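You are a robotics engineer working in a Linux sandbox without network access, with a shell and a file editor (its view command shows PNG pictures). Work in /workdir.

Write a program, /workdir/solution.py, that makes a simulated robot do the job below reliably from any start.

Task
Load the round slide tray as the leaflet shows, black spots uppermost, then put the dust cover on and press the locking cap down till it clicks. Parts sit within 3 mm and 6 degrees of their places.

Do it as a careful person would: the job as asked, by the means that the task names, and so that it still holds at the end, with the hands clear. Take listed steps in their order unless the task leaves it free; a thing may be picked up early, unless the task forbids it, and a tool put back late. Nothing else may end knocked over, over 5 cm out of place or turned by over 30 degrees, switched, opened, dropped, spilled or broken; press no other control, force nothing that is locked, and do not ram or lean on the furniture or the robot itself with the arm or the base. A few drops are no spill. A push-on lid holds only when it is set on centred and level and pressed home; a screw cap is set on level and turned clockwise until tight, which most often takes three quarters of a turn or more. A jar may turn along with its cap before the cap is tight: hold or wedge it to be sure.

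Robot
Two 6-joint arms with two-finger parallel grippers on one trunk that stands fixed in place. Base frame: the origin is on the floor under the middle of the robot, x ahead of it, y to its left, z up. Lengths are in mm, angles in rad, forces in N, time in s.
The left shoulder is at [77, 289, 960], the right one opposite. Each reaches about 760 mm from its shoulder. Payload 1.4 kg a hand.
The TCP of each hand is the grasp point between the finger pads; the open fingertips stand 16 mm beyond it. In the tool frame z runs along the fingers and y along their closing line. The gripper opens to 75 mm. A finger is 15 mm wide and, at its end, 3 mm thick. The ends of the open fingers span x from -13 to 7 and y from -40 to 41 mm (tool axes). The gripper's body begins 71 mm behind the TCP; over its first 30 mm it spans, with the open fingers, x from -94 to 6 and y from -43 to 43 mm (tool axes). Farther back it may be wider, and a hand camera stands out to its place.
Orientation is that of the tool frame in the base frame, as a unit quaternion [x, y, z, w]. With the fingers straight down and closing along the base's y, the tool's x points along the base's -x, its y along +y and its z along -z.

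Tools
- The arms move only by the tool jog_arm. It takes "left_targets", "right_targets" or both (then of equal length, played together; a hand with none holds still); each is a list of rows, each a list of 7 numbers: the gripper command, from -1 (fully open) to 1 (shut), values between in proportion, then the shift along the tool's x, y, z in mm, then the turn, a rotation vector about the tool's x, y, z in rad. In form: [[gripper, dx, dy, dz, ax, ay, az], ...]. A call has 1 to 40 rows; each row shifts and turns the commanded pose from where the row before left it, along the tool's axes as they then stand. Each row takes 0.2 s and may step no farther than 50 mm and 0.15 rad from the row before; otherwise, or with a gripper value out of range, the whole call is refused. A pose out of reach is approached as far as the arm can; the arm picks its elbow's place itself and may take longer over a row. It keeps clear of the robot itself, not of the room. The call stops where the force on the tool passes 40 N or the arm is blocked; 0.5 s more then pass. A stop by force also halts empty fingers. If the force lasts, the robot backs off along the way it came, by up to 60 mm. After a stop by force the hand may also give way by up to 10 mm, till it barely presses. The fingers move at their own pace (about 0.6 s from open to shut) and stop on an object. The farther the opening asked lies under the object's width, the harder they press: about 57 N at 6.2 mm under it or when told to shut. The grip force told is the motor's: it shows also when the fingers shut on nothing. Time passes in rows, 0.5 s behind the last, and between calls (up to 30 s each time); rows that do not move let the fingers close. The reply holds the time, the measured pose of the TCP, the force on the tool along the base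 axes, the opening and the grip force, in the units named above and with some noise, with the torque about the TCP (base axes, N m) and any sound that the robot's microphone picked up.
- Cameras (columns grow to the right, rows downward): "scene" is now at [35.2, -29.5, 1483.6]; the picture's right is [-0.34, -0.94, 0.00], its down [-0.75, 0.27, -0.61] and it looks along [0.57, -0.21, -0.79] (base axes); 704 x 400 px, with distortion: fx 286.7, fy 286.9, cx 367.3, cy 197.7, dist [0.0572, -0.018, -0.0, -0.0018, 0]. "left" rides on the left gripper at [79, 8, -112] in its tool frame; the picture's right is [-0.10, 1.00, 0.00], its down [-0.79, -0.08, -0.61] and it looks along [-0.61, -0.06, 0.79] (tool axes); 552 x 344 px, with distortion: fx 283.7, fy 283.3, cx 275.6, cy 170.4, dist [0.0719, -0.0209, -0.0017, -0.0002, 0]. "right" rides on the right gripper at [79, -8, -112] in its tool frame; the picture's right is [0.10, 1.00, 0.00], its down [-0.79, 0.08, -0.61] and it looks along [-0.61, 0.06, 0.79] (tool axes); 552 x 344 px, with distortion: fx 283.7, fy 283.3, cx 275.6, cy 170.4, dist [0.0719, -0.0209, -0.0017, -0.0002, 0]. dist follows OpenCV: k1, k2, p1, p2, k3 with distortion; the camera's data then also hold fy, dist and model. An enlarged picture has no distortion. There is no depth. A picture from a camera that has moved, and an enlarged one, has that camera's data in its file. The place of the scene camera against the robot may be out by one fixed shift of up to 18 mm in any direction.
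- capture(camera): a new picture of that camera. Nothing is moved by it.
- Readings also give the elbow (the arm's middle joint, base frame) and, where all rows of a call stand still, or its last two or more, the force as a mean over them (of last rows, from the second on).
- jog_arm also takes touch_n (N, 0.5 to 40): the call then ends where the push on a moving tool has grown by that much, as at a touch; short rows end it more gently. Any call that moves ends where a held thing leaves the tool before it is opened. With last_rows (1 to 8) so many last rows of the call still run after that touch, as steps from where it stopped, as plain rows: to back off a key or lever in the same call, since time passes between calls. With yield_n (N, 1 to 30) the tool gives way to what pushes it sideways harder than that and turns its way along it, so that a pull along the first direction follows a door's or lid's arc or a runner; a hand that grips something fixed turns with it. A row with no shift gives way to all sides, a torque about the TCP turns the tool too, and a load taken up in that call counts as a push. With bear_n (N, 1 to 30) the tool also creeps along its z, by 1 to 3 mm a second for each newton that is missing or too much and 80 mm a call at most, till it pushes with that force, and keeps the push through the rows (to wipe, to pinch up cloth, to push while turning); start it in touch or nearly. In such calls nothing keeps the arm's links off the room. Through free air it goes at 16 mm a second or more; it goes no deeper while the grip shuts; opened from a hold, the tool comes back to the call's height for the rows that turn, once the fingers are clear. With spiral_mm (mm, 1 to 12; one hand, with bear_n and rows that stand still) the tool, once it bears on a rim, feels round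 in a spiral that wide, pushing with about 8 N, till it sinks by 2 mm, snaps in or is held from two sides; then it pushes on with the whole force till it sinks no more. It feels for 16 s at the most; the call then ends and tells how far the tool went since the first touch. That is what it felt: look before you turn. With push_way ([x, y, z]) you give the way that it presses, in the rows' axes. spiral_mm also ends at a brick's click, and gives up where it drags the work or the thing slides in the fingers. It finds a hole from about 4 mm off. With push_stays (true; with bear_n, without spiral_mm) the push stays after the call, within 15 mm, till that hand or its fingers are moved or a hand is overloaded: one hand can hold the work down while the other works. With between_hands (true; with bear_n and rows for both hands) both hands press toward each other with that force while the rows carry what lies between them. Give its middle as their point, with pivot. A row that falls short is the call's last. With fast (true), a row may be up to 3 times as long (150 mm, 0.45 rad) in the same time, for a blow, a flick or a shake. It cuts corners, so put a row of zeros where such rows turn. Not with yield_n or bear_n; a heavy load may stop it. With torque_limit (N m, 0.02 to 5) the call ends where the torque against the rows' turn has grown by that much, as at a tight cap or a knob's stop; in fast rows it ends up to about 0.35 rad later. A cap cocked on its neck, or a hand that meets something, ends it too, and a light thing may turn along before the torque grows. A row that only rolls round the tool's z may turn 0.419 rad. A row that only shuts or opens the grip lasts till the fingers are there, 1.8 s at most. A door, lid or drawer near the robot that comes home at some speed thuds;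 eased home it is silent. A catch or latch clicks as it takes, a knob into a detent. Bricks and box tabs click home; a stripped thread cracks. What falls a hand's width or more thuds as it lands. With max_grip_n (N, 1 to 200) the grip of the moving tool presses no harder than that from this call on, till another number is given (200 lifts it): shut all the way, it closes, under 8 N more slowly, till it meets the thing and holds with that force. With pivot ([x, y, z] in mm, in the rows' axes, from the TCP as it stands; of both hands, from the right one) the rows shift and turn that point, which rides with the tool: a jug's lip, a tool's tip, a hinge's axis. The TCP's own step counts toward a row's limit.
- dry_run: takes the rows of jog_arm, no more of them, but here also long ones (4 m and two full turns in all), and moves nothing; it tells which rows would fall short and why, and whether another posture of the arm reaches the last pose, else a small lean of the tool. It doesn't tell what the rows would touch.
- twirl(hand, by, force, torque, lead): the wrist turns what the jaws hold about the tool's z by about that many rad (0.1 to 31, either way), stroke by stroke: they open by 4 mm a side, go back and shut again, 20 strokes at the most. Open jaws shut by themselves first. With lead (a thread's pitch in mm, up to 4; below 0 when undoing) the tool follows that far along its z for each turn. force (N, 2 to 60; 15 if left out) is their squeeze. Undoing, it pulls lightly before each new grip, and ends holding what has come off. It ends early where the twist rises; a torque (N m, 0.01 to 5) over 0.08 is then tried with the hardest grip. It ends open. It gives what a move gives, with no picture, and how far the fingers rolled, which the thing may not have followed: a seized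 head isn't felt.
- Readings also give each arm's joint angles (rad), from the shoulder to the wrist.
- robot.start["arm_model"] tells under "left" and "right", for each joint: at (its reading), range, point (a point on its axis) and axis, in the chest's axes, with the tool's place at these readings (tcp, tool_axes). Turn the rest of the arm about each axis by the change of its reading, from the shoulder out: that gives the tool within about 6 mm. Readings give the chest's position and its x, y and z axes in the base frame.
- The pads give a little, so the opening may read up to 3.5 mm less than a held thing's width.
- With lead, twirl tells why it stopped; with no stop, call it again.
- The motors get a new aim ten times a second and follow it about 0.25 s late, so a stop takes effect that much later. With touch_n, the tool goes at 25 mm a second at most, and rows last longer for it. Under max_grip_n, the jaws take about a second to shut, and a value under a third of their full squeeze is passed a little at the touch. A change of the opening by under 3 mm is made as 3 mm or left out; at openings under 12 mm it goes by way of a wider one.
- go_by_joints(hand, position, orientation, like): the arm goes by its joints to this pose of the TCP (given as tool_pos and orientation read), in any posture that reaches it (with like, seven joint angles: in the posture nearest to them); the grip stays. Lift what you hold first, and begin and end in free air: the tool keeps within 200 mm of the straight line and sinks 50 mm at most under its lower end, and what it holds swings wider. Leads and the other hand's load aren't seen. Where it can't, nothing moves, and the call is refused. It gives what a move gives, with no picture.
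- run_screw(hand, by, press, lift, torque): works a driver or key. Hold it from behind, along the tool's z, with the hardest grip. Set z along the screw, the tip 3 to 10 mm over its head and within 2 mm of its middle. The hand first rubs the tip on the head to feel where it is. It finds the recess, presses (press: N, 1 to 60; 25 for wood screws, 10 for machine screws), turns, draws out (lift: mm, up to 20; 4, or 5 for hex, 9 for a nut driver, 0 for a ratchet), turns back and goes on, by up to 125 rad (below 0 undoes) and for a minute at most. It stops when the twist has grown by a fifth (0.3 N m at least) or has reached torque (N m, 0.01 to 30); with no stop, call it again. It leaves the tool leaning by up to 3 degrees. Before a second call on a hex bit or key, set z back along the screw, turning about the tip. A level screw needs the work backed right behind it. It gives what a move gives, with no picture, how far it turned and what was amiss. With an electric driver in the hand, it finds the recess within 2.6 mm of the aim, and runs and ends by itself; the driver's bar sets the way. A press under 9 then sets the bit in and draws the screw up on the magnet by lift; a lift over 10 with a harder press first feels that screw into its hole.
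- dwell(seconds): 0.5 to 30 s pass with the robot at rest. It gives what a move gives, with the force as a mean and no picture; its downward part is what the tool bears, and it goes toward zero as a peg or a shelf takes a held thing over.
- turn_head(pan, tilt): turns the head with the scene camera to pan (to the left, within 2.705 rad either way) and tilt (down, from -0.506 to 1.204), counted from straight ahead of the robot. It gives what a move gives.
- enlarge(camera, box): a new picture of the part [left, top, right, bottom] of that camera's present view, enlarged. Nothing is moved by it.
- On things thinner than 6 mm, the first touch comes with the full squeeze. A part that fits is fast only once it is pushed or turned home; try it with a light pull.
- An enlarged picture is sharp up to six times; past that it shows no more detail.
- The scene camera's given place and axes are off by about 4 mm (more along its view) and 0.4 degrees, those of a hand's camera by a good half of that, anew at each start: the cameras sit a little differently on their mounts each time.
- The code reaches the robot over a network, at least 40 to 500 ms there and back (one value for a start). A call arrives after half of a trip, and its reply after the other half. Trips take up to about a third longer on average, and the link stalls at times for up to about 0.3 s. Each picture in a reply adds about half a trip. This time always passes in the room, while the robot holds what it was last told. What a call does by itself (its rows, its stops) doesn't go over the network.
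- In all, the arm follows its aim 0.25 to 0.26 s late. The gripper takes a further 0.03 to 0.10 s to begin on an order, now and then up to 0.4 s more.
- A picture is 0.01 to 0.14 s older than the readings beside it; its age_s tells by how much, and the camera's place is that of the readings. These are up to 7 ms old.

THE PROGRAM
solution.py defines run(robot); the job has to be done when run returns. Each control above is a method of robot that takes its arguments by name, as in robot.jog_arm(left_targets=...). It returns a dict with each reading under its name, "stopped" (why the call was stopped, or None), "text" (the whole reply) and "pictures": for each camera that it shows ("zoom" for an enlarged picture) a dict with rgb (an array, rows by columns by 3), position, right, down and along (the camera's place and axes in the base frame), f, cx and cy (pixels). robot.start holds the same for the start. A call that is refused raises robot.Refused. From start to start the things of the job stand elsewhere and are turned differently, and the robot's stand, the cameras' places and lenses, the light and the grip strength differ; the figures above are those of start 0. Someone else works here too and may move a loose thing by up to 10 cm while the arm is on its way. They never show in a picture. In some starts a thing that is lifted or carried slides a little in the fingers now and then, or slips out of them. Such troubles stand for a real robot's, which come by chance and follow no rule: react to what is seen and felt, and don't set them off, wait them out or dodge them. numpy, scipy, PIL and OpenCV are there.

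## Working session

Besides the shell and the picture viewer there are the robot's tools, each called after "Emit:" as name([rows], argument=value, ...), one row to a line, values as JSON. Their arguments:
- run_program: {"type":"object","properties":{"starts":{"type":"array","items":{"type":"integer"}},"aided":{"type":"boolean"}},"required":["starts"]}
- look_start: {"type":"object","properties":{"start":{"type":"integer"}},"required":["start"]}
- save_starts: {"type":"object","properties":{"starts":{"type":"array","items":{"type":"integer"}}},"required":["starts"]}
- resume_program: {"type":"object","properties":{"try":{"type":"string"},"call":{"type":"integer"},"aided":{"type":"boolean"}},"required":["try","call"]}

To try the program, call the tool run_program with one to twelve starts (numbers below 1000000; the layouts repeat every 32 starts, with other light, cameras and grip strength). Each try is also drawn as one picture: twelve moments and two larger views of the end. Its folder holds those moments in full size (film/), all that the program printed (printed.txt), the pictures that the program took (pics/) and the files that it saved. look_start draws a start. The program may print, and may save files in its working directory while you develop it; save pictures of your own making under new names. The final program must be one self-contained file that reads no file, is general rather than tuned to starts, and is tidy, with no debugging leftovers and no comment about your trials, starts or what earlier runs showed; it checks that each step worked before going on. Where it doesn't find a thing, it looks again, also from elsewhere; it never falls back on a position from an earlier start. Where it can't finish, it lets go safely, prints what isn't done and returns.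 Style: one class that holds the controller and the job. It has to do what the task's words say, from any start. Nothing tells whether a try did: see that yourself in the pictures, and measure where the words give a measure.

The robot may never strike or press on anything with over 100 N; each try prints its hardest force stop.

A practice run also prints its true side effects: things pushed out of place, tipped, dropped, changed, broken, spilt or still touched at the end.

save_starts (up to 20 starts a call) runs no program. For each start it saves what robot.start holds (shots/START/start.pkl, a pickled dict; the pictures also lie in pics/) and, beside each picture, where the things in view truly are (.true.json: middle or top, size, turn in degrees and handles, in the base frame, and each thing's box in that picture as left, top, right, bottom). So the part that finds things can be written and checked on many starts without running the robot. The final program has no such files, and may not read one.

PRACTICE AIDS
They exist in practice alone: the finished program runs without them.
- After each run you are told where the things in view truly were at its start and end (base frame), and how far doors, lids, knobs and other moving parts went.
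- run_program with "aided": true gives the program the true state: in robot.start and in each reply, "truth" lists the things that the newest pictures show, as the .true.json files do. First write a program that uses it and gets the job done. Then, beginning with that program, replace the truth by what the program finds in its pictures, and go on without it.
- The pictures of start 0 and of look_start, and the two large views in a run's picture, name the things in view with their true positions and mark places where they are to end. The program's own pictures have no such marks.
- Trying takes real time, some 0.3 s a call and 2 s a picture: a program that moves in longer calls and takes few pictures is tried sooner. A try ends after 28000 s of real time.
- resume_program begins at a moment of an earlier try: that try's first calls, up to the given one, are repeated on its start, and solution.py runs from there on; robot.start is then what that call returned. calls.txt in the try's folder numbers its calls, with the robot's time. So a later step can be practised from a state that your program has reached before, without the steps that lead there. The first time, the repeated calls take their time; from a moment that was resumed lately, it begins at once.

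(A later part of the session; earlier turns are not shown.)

```bash
cd /workdir; cat dev/p5_job.py
```

```text
    def withdraw(self):
        """Get clear after a mishap: a hand without a load opens, and a low hand rises."""
        for hand in HANDS:
            if self.spot(hand)[2] < TABLE + 135:
                if not self.held(hand):
                    self.grip(hand, min(self.now[hand + "_width"] + 10, 75))
                self.move(hand, raised(self.place(hand), 65))

    # ------------------------------------------------------------ holding things

    def close_on(self, hand, thing, grasp, width, within):
        """Go along the fingers to a grasp and shut them; breaks off unless they meet about this width."""
        self.settle(hand, grasp, within, (22, 8), back=-grasp[:3, 2])
        arrived = np.linalg.norm(apply(self.place(hand), PINCH) - apply(grasp, PINCH)) < max(within) + 3.5
        for opening in (width - 9, 0) if width > 20 else (0,):  # so that a miss hardly shifts a wide thing
            read = self.grip(hand, opening) if arrived else 0.0
            self.trace("gripped", thing, read)
            if not max(width - 5, 0.8) < read < 1.1 * width + 2.5:
                self.astray.add(thing if self.carrier[thing] == "table" else self.carrier[thing])
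                raise InterruptedError(f"the {hand} hand missed the {name_of(thing)}")

    def carrying(self, thing, pose):
        """The pose of the tool that brings a held thing to this pose."""
        return pose @ inverse(self.place(thing)) @ self.place(self.carrier[thing])

    def bring(self, thing, pose, within, gaps, point):
        """Lower a held thing till this point of it is within tolerances of where the pose has it."""
        goal = self.carrying(thing, pose)
        self.settle(self.carrier[thing], goal, within, gaps, apply(inverse(goal) @ pose, point))

    def watch(self, hand, *things):
        """Measure things with the free hand's camera, as nearly along the working hand's closing line as it can."""
        other, point = OTHER[hand], self.spot(things[-1])
        swing = np.clip(wrap(2 * (heading(self.place(hand)[:3, 1]) - self.bearing(other, point))) / 2, -0.6, 0.6)
        for distance in (400, 470, 540):
            pose = self.viewpoint(other, point, distance, swing, 25 * DEG, self.place(hand))
            if pose is not None:
                crowded = hand_gap(self.place(other), self.place(hand)) < 85
                if crowded or np.linalg.norm(self.spot(other) - pose[:3, 3]) > 45:
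                    self.reach(other, pose)
                self.look(other, *things)
                return
        self.trace("no watcher")

    def lead_in(self, thing, base, target, mouth, point, within):
        """Carry a held thing over its target pose on a base, and lower it there.

        At the height mouth over the target, this point of the thing is about to enter its slot or
        meet the pin. A thing that has begun to enter is pushed a little harder. One that is held up
        is lifted and aimed again: against the way it slid, or else to and fro along its x.
        """
        hand, shift = self.carrier[thing], np.zeros(2)

        def over(height, shift=(0, 0)):
            return self.place(base) @ target @ frame([*shift, height])

        def miss(height):
            return apply(inverse(over(height)) @ self.place(thing), point) - point

        self.reach(hand, self.carrying(thing, over(mouth + 60)))
        self.check(hand, base, thing)
        for attempt in range(8):
            if attempt % 2 == 0:
                self.bring(thing, over(mouth + 16), (9, 9, 9), (12,), point)
                self.watch(hand, base, thing)
                self.check(hand, base, thing)
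            self.bring(thing, over(mouth + 5, shift), (*within, 4.0), (5,), point)
            for depth in (13, 28):
                self.move(hand, self.carrying(thing, over(mouth - depth, shift)), pace=5)
                self.trace("entered", depth, shift, miss(mouth - 13))
                if not -6 < miss(mouth)[2] < -2.3:
                    break
            if miss(mouth)[2] < -6:
                self.bring(thing, over(-0.5), (3, 3, 1.5 if thing in ORDER else 4), (), point)
                self.check(hand, base)
                self.trace("down", miss(0))
                if np.all(np.abs(miss(0)) < (7, 5, 9)):
                    return
                raise InterruptedError(f"the {name_of(thing)} did not go into its place")
            slid = miss(mouth)[:2] - shift
            shift = np.clip(shift / 2 - 0.4 * slid, -1.5, 1.5)
            if np.linalg.norm(slid) < 2:
                shift[0] = (-1) ** (attempt + 1) * min(1.2 + 0.4 * attempt, 3)
            self.move(hand, self.carrying(thing, over(mouth + 25)))
        raise InterruptedError(f"the {name_of(thing)} is held up over its place")

    def release(self, thing, base, target):
        """Let go of a thing and back off; breaks off the step unless a camera then sees it there."""
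        hand, things = self.carrier[thing], [thing] if base == "table" else [base, thing]
        self.stand(thing, base, target)
        self.grip(hand, 13 if thing in ORDER else WIDTHS[thing] + 26)
        self.move(hand, backed(self.place(hand), 55))
        self.look(hand, *things)
        self.watch(hand, *things)
        self.trace("released", thing, step_of(inverse(self.place(base) @ target) @ self.place(thing)) * [1, 1, 1, 57, 57, 57])
        if thing in self.astray:
            self.astray.update(things)
            raise InterruptedError(f"the {name_of(thing)} is not seen in its place")

    def put_back(self, hand):
        """Return what a hand holds, if anything, to where it was taken from."""
        thing = self.held(hand)
        if thing is None:
            return
        base, target = self.origin[thing]
        if thing in ORDER:
            if (self.place(base) @ target)[:3, 1] @ self.place(thing)[:3, 1] < 0:
                target = target @ upright(0 * Z, math.pi)
            mouth = RIM_TOP - SLOT_FLOOR if base == "tray" else RACK_TOP - RACK_FLOOR
            self.lead_in(thing, base, target, mouth, -Z * SLIDE / 2, (1.0, 0.7))
        else:
            self.reach(hand, self.carrying(thing, raised(self.place(base) @ target, 65)))
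            self.bring(thing, self.place(base) @ target, (4, 4, 2), (20,), 0 * Z)
        self.release(thing, base, target)

    # ------------------------------------------------------------ sliding things about

    def handle(self, thing):
        """What a thing is held by: a covered tray by its cover."""
        return "cover" if self.carrier["cover"] == thing else thing

    def plan_draw(self, thing, ways):
        """A hand, its flat grasp on a thing, and the first of these ways that is free; or None."""
        handle, gap = self.handle(thing), corners(thing)[-1, 0] + (30 if thing == "cap" else 12)
        ways = [way for way in ways if self.room(self.spot(thing) + np.outer([0.6, 1], way), thing).min() > gap]
        grips = itertools.product(self.nearest(thing), FLAT_GRIPS[handle], (0, 15, -15, 30, -30)) if ways else ()
        for hand, (tilt, hold, short, bend), swing in grips:
            azimuth = self.bearing(hand, self.spot(thing)) + swing * DEG
            grasp = taking(self.spot(handle) - short * radial(np.array(azimuth)) + Z * hold, azimuth, tilt * DEG)
            if self.reachable(hand, grasp, backed(grasp, 70), bend=bend, low=True):
                for way in ways:
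                    if self.reachable(hand, frame(way + 4 * Z) @ grasp, low=True, but=thing):
                        return hand, grasp, way
        return None

    def draw(self, thing, ways, hand):
        """Slide a thing over the table along one of these ways, if after a close look this hand can."""
        handle = self.handle(thing)
        self.park(OTHER[hand])
        self.grip(hand, WIDTHS[handle] + 26)
        self.inspect(hand, thing, 0, 40 * DEG)
        plan = self.plan_draw(thing, ways)
        if plan and plan[0] == hand:
            grasp, way = plan[1:]
            self.trace("drag", hand, thing, math.acos(-grasp[2, 2]) / DEG, apply(grasp, PINCH) - self.spot(handle), self.distance(hand, thing), way)
            self.reach(hand, backed(grasp, 70))
            self.close_on(hand, handle, grasp, WIDTHS[handle], (3, 2, 2))
            self.astray.add(thing)
            pull = gone = 0 * way
            for _ in range(2):
                pull = pull + way - gone
                self.move(hand, frame(pull + 4 * Z) @ grasp, pace=6)
                gone = (self.spot(hand) - grasp[:3, 3]) * [1, 1, 0]
                self.trace("gone", gone, self.now[hand + "_wrist_force"])
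            self.move(hand, frame(gone) @ grasp)
            self.grip(hand, WIDTHS[handle] + 26)
            self.move(hand, frame(gone + 60 * Z) @ grasp)
            self.find(thing)

    def helpful_draws(self, plan):
        """Short ways, over what is surely free table, by which to slide a thing so that a plan can be made."""
        things = [thing for thing in ("tray", "cap", "cover") if self.carrier[thing] == "table"]
        table = np.max([COMPASS @ self.spot(name) + 0.8 * corners(name)[-1, 0] for name in things + ["rack"]], axis=0)
        for length, thing, side in itertools.product((35, 65), things, COMPASS[::2]):
            bounds = np.minimum(table, self.ground + 10 - corners(thing)[-1, 0])
            way = length * side
            draw = np.all(COMPASS @ (self.spot(thing) + way) < bounds) and self.plan_draw(thing, [way])
            rest, self.rest[thing] = self.rest[thing], frame(way) @ self.rest[thing]
            helps = draw and plan()
            self.rest[thing] = rest
            if helps:
                yield thing, [way], draw[0]

    def make_way(self, plan):
        """What a plan gives, if need be after the tray, the cap or the cover has been slid aside; or None."""
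        for _ in range(3):
            found = plan()
            draw = None if found else next(self.helpful_draws(plan), None)
            if draw is None:
                return found
            self.draw(*draw)
        return plan()

    def draw_near(self, thing):
        """While a thing on the table lies at the end of the reach, slide it nearer."""
        for _ in range(3):
            hand = self.nearest(thing)[0]
            if self.carrier[thing] != "table" or self.distance(hand, thing) < FAR:
                return
            ways = [-length * radial(np.array(self.bearing(hand, self.spot(thing)) + swing * DEG))
                    for length in (110, 80, 50) for swing in (0, 15, -15, 30, -30, 45, -45)]
            plan = self.make_way(lambda: self.plan_draw(thing, ways))
            if not plan:
                return
            self.draw(thing, ways, plan[0])

    # ------------------------------------------------------------ the tray

    def survey(self):
        """Learn the arms' errors from views of the tray, which must stay put meanwhile, and find all parts."""
        self.forget()
        before = self.find("tray")
        for hand in HANDS:
            for swing, tilt in ((0, 15), (40, 20), (-40, 30)):
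                self.inspect(hand, "tray", swing * DEG, tilt * DEG)
            self.park(hand)
        if np.linalg.norm(self.find("tray") - before) > 8:
            raise InterruptedError("the tray was moved")
        for thing in ("rack", "cover", "cap"):
            self.find(thing)

    def pin_arc(self, hand, stroke, tilt):
        """The poses of a tool that turns the tray by its pin."""
        point, swings = self.spot("tray") + Z * HOLDS["tray"], np.linspace(-stroke / 2, stroke / 2, 9)
        return [taking(point, self.bearing(hand, point) + swing, tilt) for swing in swings]

    def plan_turn(self, angle):
        """The hand, stroke and tilt for as much of this turn as an arm can make with a well bent elbow."""
        for most, bend in ((1.7, 1.0), (1.1, 1.0), (0.6, 1.0), (0.6, 0.7)):
            for tilt in np.arange(15, 66, 10) * DEG:
                for hand in self.nearest("tray"):
                    poses = self.pin_arc(hand, np.clip(angle, -most, most), tilt)
                    if self.reachable(hand, *poses[::2], backed(poses[0], 80), backed(poses[-1], 60), bend=bend):
                        return hand, np.clip(angle, -most, most), tilt
        raise RuntimeError("no arm can turn the tray")

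    def turn_tray(self, angle):
        """Lift the tray a little by its pin and turn it on its place, by as much of this angle as one stroke allows."""
        hand, stroke, tilt = self.plan_turn(angle)
        self.trace("turn", hand, stroke / DEG, tilt / DEG)
        self.park(OTHER[hand])
        self.grip(hand, 40)
        self.reach(hand, backed(self.pin_arc(hand, stroke, tilt)[0], 80))
        self.check(hand, "tray")
        poses = self.pin_arc(hand, stroke, tilt)
        self.close_on(hand, "tray", poses[0], WIDTHS["tray"], (2, 2, 2.5))
        before, lead = self.place(hand), self.lead[hand]
        last = frame(np.clip(self.home["tray"] - self.spot("tray"), -15, 15)) @ poses[-1]
        self.astray.add("tray")
        self.lead[hand] = lead + np.r_[7 * radial(np.array(self.bearing(hand, before[:3, 3]))) + 15 * Z, 0, 0, 0]
        self.settle(hand, raised(poses[0], 5), (4, 4, 2.5), (), twist=0.1)
        heave = self.lead[hand] - lead
        self.move(hand, *(raised(pose, 5) for pose in poses[1:]), pace=30)
        self.settle(hand, raised(last, 5), (3, 3, 4), (), twist=0.1)
        self.trace("rise", apply(self.place(hand), PINCH) - apply(before, PINCH))
        self.move(hand, raised(last, -4), pace=6)
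        self.lead[hand] = self.lead[hand] - heave
        self.move(hand, last)
        self.trace("rise", apply(self.place(hand), PINCH) - apply(before, PINCH))
        self.put("tray", "table", self.place(hand) @ inverse(before) @ self.place("tray"), ON_TABLE, 0.4)
        self.astray.discard("tray")
        self.grip(hand, 40)
        self.move(hand, backed(self.place(hand), 60))
        self.inspect(hand, "tray", stroke / 2)

    # ------------------------------------------------------------ the slides

    def facings(self, hand, tilt, bend):
        """The swings, from the line of the arm, at which it can set a slide into the tray."""
        tray, swings = self.spot("tray"), []
        for swing in np.arange(-40, 41, 10) * DEG:
            azimuth = self.bearing(hand, tray) + swing
            pose = taking(apply(upright(tray, azimuth + math.pi) @ seat(0), SLIDE_HOLD), azimuth, tilt)
            if self.reachable(hand, pose, raised(pose, 90), bend=bend):
                swings.append(swing)
        return swings

    def slide_grasp(self, hand, slide, tilt):
        """The tool's pose at a slide that stands with this pose, pointing along it and away from the arm."""
        bearing = self.bearing(hand, slide[:3, 3])
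        return taking(apply(slide, SLIDE_HOLD), bearing + wrap(2 * (heading(slide[:3, 0]) - bearing)) / 2, tilt)

    def can_pinch(self, hand, slide, tilt, bend):
        grasp = self.slide_grasp(hand, slide, tilt)
        return self.reachable(hand, grasp, backed(grasp, 55), raised(grasp, 70), bend=bend)

    def turn_for(self, hand, slot, swings):
        """By how much the tray must be turned for this slot to face the hand at one of these swings."""
        swing = wrap(heading((self.place("tray") @ seat(slot))[:3, 0]) - self.bearing(hand, self.spot("tray")))
        return 0.0 if np.abs(np.array(swings) - swing).min() < 0.09 else wrap(swings[-1 - (len(swings) > 2)] - swing)

    def plan_slide(self, slot, slide):
        """How best to load a slide that has this pose: the hand, its tilt, the turn the tray needs first, no relay."""
        ways = []
        for bend, least, steepest in ((0.8, 4, 55), (0.55, 3, 60), (0.45, 1, 65)):
            for hand, tilt in itertools.product(HANDS, np.arange(10, steepest + 1, 5) * DEG):
                swings = self.facings(hand, tilt, bend) if self.can_pinch(hand, slide, tilt, bend) else []
                if len(swings) >= least:
                    angle = self.turn_for(hand, slot, swings)
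                    askew = abs(wrap(2 * (heading(slide[:3, 0]) - self.bearing(hand, slide[:3, 3])))) / 2
                    cost = abs(tilt - 25 * DEG) + 0.3 * askew - 0.04 * len(swings) + 0.15 * bool(angle)
                    ways.append((cost, hand, tilt, angle, None))
            if ways:
                return min(ways)[1:]
        return None

    def plan_relay(self, slot):
        """How to move a slide to a free slot of the rack, to be loaded from there: hand, tilt, no turn, that slot."""
        for index in sorted(set(range(8)) - set(self.racked), key=lambda index: abs(index - 3.5)):
            slides = self.place(ORDER[slot]), self.place("rack") @ berth(index)
            for tilt, hand in itertools.product(np.r_[25:66:5, 20:-21:-5] * DEG, HANDS):
                if all(self.can_pinch(hand, slide, tilt, 0.45) for slide in slides):
                    if self.plan_slide(slot, slides[1]):
                        return hand, tilt, 0.0, index
                    break
        return None

    def pick_slide(self, hand, colour, tilt):
        """Pinch a standing slide near its top and lift it out."""
        base = self.carrier[colour]
        self.park(OTHER[hand])
        self.grip(hand, 24 if base == "rack" else 14)
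        self.reach(hand, backed(self.slide_grasp(hand, self.place(colour), tilt), 55))
        self.check(hand, base, colour)
        grasp = self.slide_grasp(hand, self.place(colour), tilt)
        self.close_on(hand, colour, grasp, SLIDE_THICK, (2.0, 1.0, 2.0))
        self.check(hand, base)
        tool = self.place(hand)
        local = inverse(tool) @ self.place(colour)
        if np.linalg.norm(apply(local, SLIDE_HOLD) - PINCH) > 9:
            raise InterruptedError(f"the {hand} hand is not where the {colour} slide is")
        up = unit(local[:3, 2] * [1, 0, 1])
        self.origin[colour] = base, self.rest[colour]
        pinched = frame(local[:3, 3] * [1, 0, 1], np.c_[np.cross(Y, up), Y, up])
        self.put(colour, hand, tool @ pinched, IN_PINCH, 0.3, SLIDE_HOLD)
        self.move(hand, raised(grasp, 25), raised(grasp, 70))

    def insert_slide(self, slot):
        """Lower the held slide into its slot, a little toward the outer wall; put it back if the slot faces away."""
        colour = ORDER[slot]
        hand, goal = self.carrier[colour], self.carrying(colour, self.place("tray") @ seat(slot))
        swing = wrap(heading(goal[:3, 1]) - math.pi / 2 - self.bearing(hand, self.spot("tray")))
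        if abs(swing) > 55 * DEG or not all(self.in_range(hand, raised(goal, rise), 0.03, 0.35) for rise in (0, 90)):
            return self.put_back(hand)
        self.lead_in(colour, "tray", seat(slot) @ frame(-0.4 * X), RIM_TOP - SLOT_FLOOR, -Z * SLIDE / 2, (1.0, 0.7))
        self.release(colour, "tray", seat(slot))

    def seated(self, slot):
        if slot not in self.loaded or ORDER[slot] in self.astray:
            return False
        miss = inverse(self.place("tray") @ seat(slot)) @ self.place(ORDER[slot])
        return np.linalg.norm(miss[:3, 3]) < 2.5 and miss[2, 2] > math.cos(5 * DEG)

    def load(self, slot):
        """Do what this slot's slide needs next, until it is seen to sit in it."""
        colour = ORDER[slot]
        for _ in range(12):
            if self.seated(slot):
                return
            if self.carrier[colour] in HANDS:
                self.insert_slide(slot)
                continue
            self.draw_near("tray")
            plan = self.make_way(lambda: self.plan_slide(slot, self.place(colour)) or self.plan_relay(slot))
            if not plan:
                raise RuntimeError(f"no arm can take the {colour} slide to the tray")
            hand, tilt, angle, relay = plan
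            self.trace("plan", colour, hand, tilt / DEG, angle / DEG, relay)
            if angle:
                self.turn_tray(angle)
                continue
            self.pick_slide(hand, colour, tilt)
            if relay is not None:
                self.origin[colour] = "rack", berth(relay)
                self.put_back(hand)
        raise RuntimeError(f"the {colour} slide could not be seated")

    # ------------------------------------------------------------ the cover and the cap

    def round_grasp(self, hand, thing, spot, tilt, bend, opening=0.0):
        """The least swung pose at which the tool can hold a round thing that stands at this spot, or None."""
        point = spot + Z * HOLDS[thing]
        for swing in sorted(np.arange(-90, 91, 15) * DEG, key=abs):
            pose = taking(point, self.bearing(hand, point) + swing, tilt)
            fingers = apply(pose, [(x, side * (opening / 2 + 6), 8) for x in (0, -20) for side in (1, -1)])
            if (not opening or self.room(fingers, thing).min() > 10) and self.reachable(
                    hand, pose, backed(pose, 50), raised(pose, 70), bend=bend):
                return pose
        return None

    def plan_round(self, thing):
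        """The hand and tilt that best suit taking a round thing to the pin, or None."""
        for bend in (0.8, 0.55):
            for tilt in sorted(np.arange(-45, 56, 5) * DEG, key=lambda tilt: abs(tilt - 16 * DEG)):
                for hand in self.nearest(thing):
                    if max(self.distance(hand, thing), self.distance(hand, "tray")) < 760 and all(
                            self.round_grasp(hand, thing, spot, tilt, bend, opening) is not None for spot, opening in
                            ((self.spot(thing), WIDTHS[thing] + 20), (self.spot("tray") + Z * ON_TRAY[thing], 0))):
                        return hand, tilt
        return None

    def way_out(self, thing, spot, gap):
        """The shortest level way that takes a round thing this far from the robot's plate, best over free ground."""
        ways, radius = np.vstack([length * COMPASS for length in range(0, 200, 10)]), corners(thing)[-1, 0]
        ways = ways[np.linalg.norm(from_plate(spot + ways)[:, :2], axis=1) > gap]
        free = np.minimum(self.room(spot + ways, thing) - 5, (self.ground - (spot + ways) @ COMPASS.T).min(1))
        return ways[np.argmin(np.linalg.norm(ways, axis=1) + 3 * np.maximum(radius - free, 0) * ways.any(1))]

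    def draw_out(self):
        """While the cover's knob is too near the robot's plate, slide the cover out with the fingertips on its top."""
        for _ in range(4):
            hand, spot = self.nearest("cover")[0], self.spot("cover")
            if self.carrier["cover"] != "table" or np.linalg.norm(from_plate(spot)[:2]) > 42:
                return
            way = self.way_out("cover", spot, 58)
            sides = COMPASS[np.argsort(-COMPASS @ way)]
            poses = (self.round_grasp(hand, "cover", spot + 75 * side, 0.0, 0.55) for side in sides)
            pose = next((pose for pose in poses if pose is not None), None)
            if pose is None:
                return
            self.trace("draw out", hand, way)
            self.park(OTHER[hand])
            self.grip(hand, 0)
            self.reach(hand, raised(pose, 50))
            self.check(hand, "cover")
            self.settle(hand, pose, (3, 3, 2), (12,))
            self.astray.add("cover")
            self.move(hand, raised(pose, -11), frame(way + 20 * unit(way)) @ raised(pose, -11), pace=6)
            self.move(hand, raised(self.place(hand), 70))
            self.find("cover")

    def pick_round(self, hand, thing, tilt):
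        """Grip the cover by its knob or the cap by its sides, and lift it clear of the robot."""
        hold, width = HOLDS[thing], WIDTHS[thing]
        self.park(OTHER[hand])
        self.grip(hand, width + 20)
        azimuth = heading(self.round_grasp(hand, thing, self.spot(thing), tilt, 0.55, width + 20)[:3, 1]) - math.pi / 2
        self.inspect(hand, thing, wrap(azimuth - self.bearing(hand, self.spot(thing))), tilt, 230)
        grasp = taking(self.spot(thing) + Z * hold, azimuth, tilt)
        if not self.reachable(hand, grasp, slack=0.05, bend=0.45):
            raise InterruptedError(f"the {thing} must be taken in another way")
        self.reach(hand, backed(grasp, 50))
        self.check(hand, thing)
        grasp = taking(self.spot(thing) + Z * hold, azimuth, tilt)
        self.close_on(hand, thing, grasp, width, (1.5, 1.5, 1.5))
        pose = self.place(thing)
        pose = pose @ upright(0 * Z, azimuth - heading(pose[:3, 0]))
        self.origin[thing] = self.carrier[thing], inverse(self.place(self.carrier[thing])) @ pose
        aside = apply(inverse(self.place(hand)), apply(pose, Z * hold))[1]
        self.put(thing, hand, frame(-aside * self.place(hand)[:3, 1]) @ pose, IN_GRIP, 0.4, Z * hold)
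        way = self.way_out(thing, pose[:3, 3], corners(thing)[-1, 0] + 15)
        if way.any():
            self.settle(hand, raised(grasp, 25), (5, 5, 3), (), twist=0.1)
            self.move(hand, frame(way) @ raised(grasp, 25), pace=8)
        self.move(hand, frame(way) @ raised(grasp, 65))

    def set_on_pin(self, thing, mouth):
        """Take the cover or the cap, unless it is in a hand already, and lower it over the pin; gives its target."""
        if self.carrier[thing] not in HANDS:
            self.draw_near("tray")
            self.draw_near(thing)
            plan = self.make_way(lambda: self.plan_round(thing))
            if not plan:
                raise RuntimeError(f"no arm can take the {thing} to the tray")
            self.trace("plan", thing, plan[0], plan[1] / DEG)
            self.pick_round(plan[0], thing, plan[1])
        hand, spot = self.carrier[thing], self.spot("tray") + Z * ON_TRAY[thing]
        tool = self.place(hand)
        tilt = math.atan2(-tool[2, 0], -tool[2, 2])
        goal = self.round_grasp(hand, thing, spot, tilt, 0.4)
        if goal is None:
            self.put_back(hand)
            raise InterruptedError(f"the {hand} arm can't take the {thing} to the tray")
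        yaw = heading(self.place(thing)[:3, 0]) + heading(goal[:3, 1]) - heading(tool[:3, 1])
        target = inverse(self.place("tray")) @ upright(spot, yaw)
        self.lead_in(thing, "tray", target, mouth - ON_TRAY[thing], Z * 10, (1.0, 1.0))
        return target

    def on_tray(self, thing):
        """Whether the cover or the cap is seen to sit level, centred and right down on the tray."""
        if self.carrier.get(thing) != "tray" or thing in self.astray:
            return False
        pose = inverse(self.place("tray")) @ self.place(thing)
        return np.linalg.norm(pose[:3, 3] - Z * ON_TRAY[thing]) < 4.5 and pose[2, 2] > math.cos(4 * DEG)

    def fit_cover(self):
        if not self.on_tray("cover"):
            self.draw_out()
            self.release("cover", "tray", self.set_on_pin("cover", PIN_TOP - 16))
        if not self.on_tray("cover"):
            raise InterruptedError("the cover does not sit right")

    def lock_cap(self):
        """Set the cap on the pin and press it ever harder, until it clicks."""
        if self.clicked and self.carrier["cap"] == "tray":
            return
        self.clicked = False
        target = self.set_on_pin("cap", PIN_TOP)
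        hand = self.carrier["cap"]
        for depth in range(12, 100, 12):
            if self.clicked or self.now[hand + "_wrist_force"][2] > 30:
                break
            self.move(hand, self.carrying("cap", raised(self.place("tray") @ target, -depth)))
            self.trace("press", depth, self.now[hand + "_wrist_force"], self.spot("cap") - apply(self.place("tray"), target[:3, 3]))
        self.move(hand, self.carrying("cap", raised(self.place("tray") @ target, 1)))
        if not self.clicked:
            raise InterruptedError("the cap did not click")
        self.release("cap", "tray", target)

    # ------------------------------------------------------------ the job

    def persist(self, step, *details):
        """Do a step; after a mishap get clear, find what has gone astray and go on from there."""
        for attempt in range(8):
            try:
                if attempt:
                    self.withdraw()
                for thing in [thing for thing in THINGS if thing in self.astray and step != self.survey]:
                    self.find(thing)
                return step(*details)
            except InterruptedError as mishap:
                self.trace("MISHAP", mishap)
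                print(f"Mishap: {mishap}.")
        raise RuntimeError("too many mishaps")

    def let_go(self):
        """Leave off safely: put back what is held, as far as that works, and take the hands away."""
        for hand in HANDS:
            try:
                self.astray.clear()
                self.persist(self.put_back, hand)
                self.withdraw()
                self.park(hand)
            except (RuntimeError, InterruptedError, self.robot.Refused) as trouble:
                print(f"The {hand} hand could not get clear: {trouble}.")

    def undone(self):
        steps = [f"loading the {colour} slide" for slot, colour in enumerate(ORDER) if not self.seated(slot)]
        steps += [] if self.on_tray("cover") else ["putting the cover on"]
        return steps + ([] if self.clicked and self.on_tray("cap") else ["locking the cap"])

    def work(self):
        try:
            self.persist(self.survey)
            for slot in range(len(ORDER)):
                self.persist(self.load, slot)
            self.persist(self.fit_cover)
            self.persist(self.lock_cap)
        except (RuntimeError, self.robot.Refused) as trouble:
            self.trace("MISHAP", "GAVE UP", trouble)
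            print(f"Gave up: {trouble}.")
        undone = self.undone()
        self.let_go()
        print("Not done: " + ", ".join(undone) + "." if undone else "The tray is loaded, covered and locked.")


def run(robot):
    SlideTrayJob(robot).work()
```

Emit:
resume_program(try="052_start54", call=314)

```text
start 54: the program ran to its end; ended at 638 s after 88 calls; force stops 0; side effects: none; picture: runs/065_start54/film.png
truly, at the start (base frame, mm): round slide tray middle [484.0, -143.0, 784.0], turned -157.0 degrees; blue slide middle [562.0, 110.0, 771.0], turned -81.0 degrees; yellow slide middle [546.0, 217.0, 771.0], turned -81.0 degrees; red slide middle [573.0, 39.0, 771.0], turned -81.0 degrees; white slide middle [535.0, 288.0, 771.0], turned -81.0 degrees; green slide middle [551.0, 181.0, 771.0], turned -81.0 degrees; orange slide middle [567.0, 75.0, 771.0], turned -81.0 degrees; purple slide middle [540.0, 253.0, 771.0], turned -81.0 degrees; pink slide middle [556.0, 146.0, 771.0], turned -81.0 degrees; dust cover middle [491.0, -481.0, 757.0], turned -109.0 degrees; locking cap middle [550.0, -289.0, 750.0], turned 94.0 degrees; black divider middle [445.0, 580.0, 756.0], turned -90.0 degrees; front cover middle [535.0, 580.0, 756.0], turned -90.0 degrees; yellow ticket pad middle [448.0, 750.0, 758.0], turned -90.0 degrees; ribbed board middle [535.0, 665.0, 747.0], turned -90.0 degrees; blue ticket pad middle [622.0, 580.0, 758.0], turned -90.0 degrees
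truly, at the end (base frame, mm): round slide tray middle [483.0, -143.0, 784.0], turned 92.0 degrees; blue slide middle [539.0, -140.0, 771.0], turned 92.0 degrees; yellow slide middle [533.0, -169.0, 771.0], turned 61.0 degrees; red slide middle [513.0, -191.0, 771.0], turned 31.0 degrees; white slide middle [485.0, -199.0, 771.0], turned 2.0 degrees; green slide middle [457.0, -193.0, 771.0], turned -28.0 degrees; orange slide middle [435.0, -173.0, 771.0], turned -58.0 degrees; purple slide middle [426.0, -144.0, 771.0], turned -88.0 degrees; pink slide middle [432.0, -115.0, 771.0], turned -118.0 degrees; dust cover middle [541.0, -504.0, 757.0], turned -109.0 degrees; locking cap middle [550.0, -289.0, 750.0], turned 94.0 degrees; type leaflet middle [786.0, -375.0, 873.0], turned 90.0 degrees; black divider middle [445.0, 580.0, 756.0], turned -90.0 degrees
```

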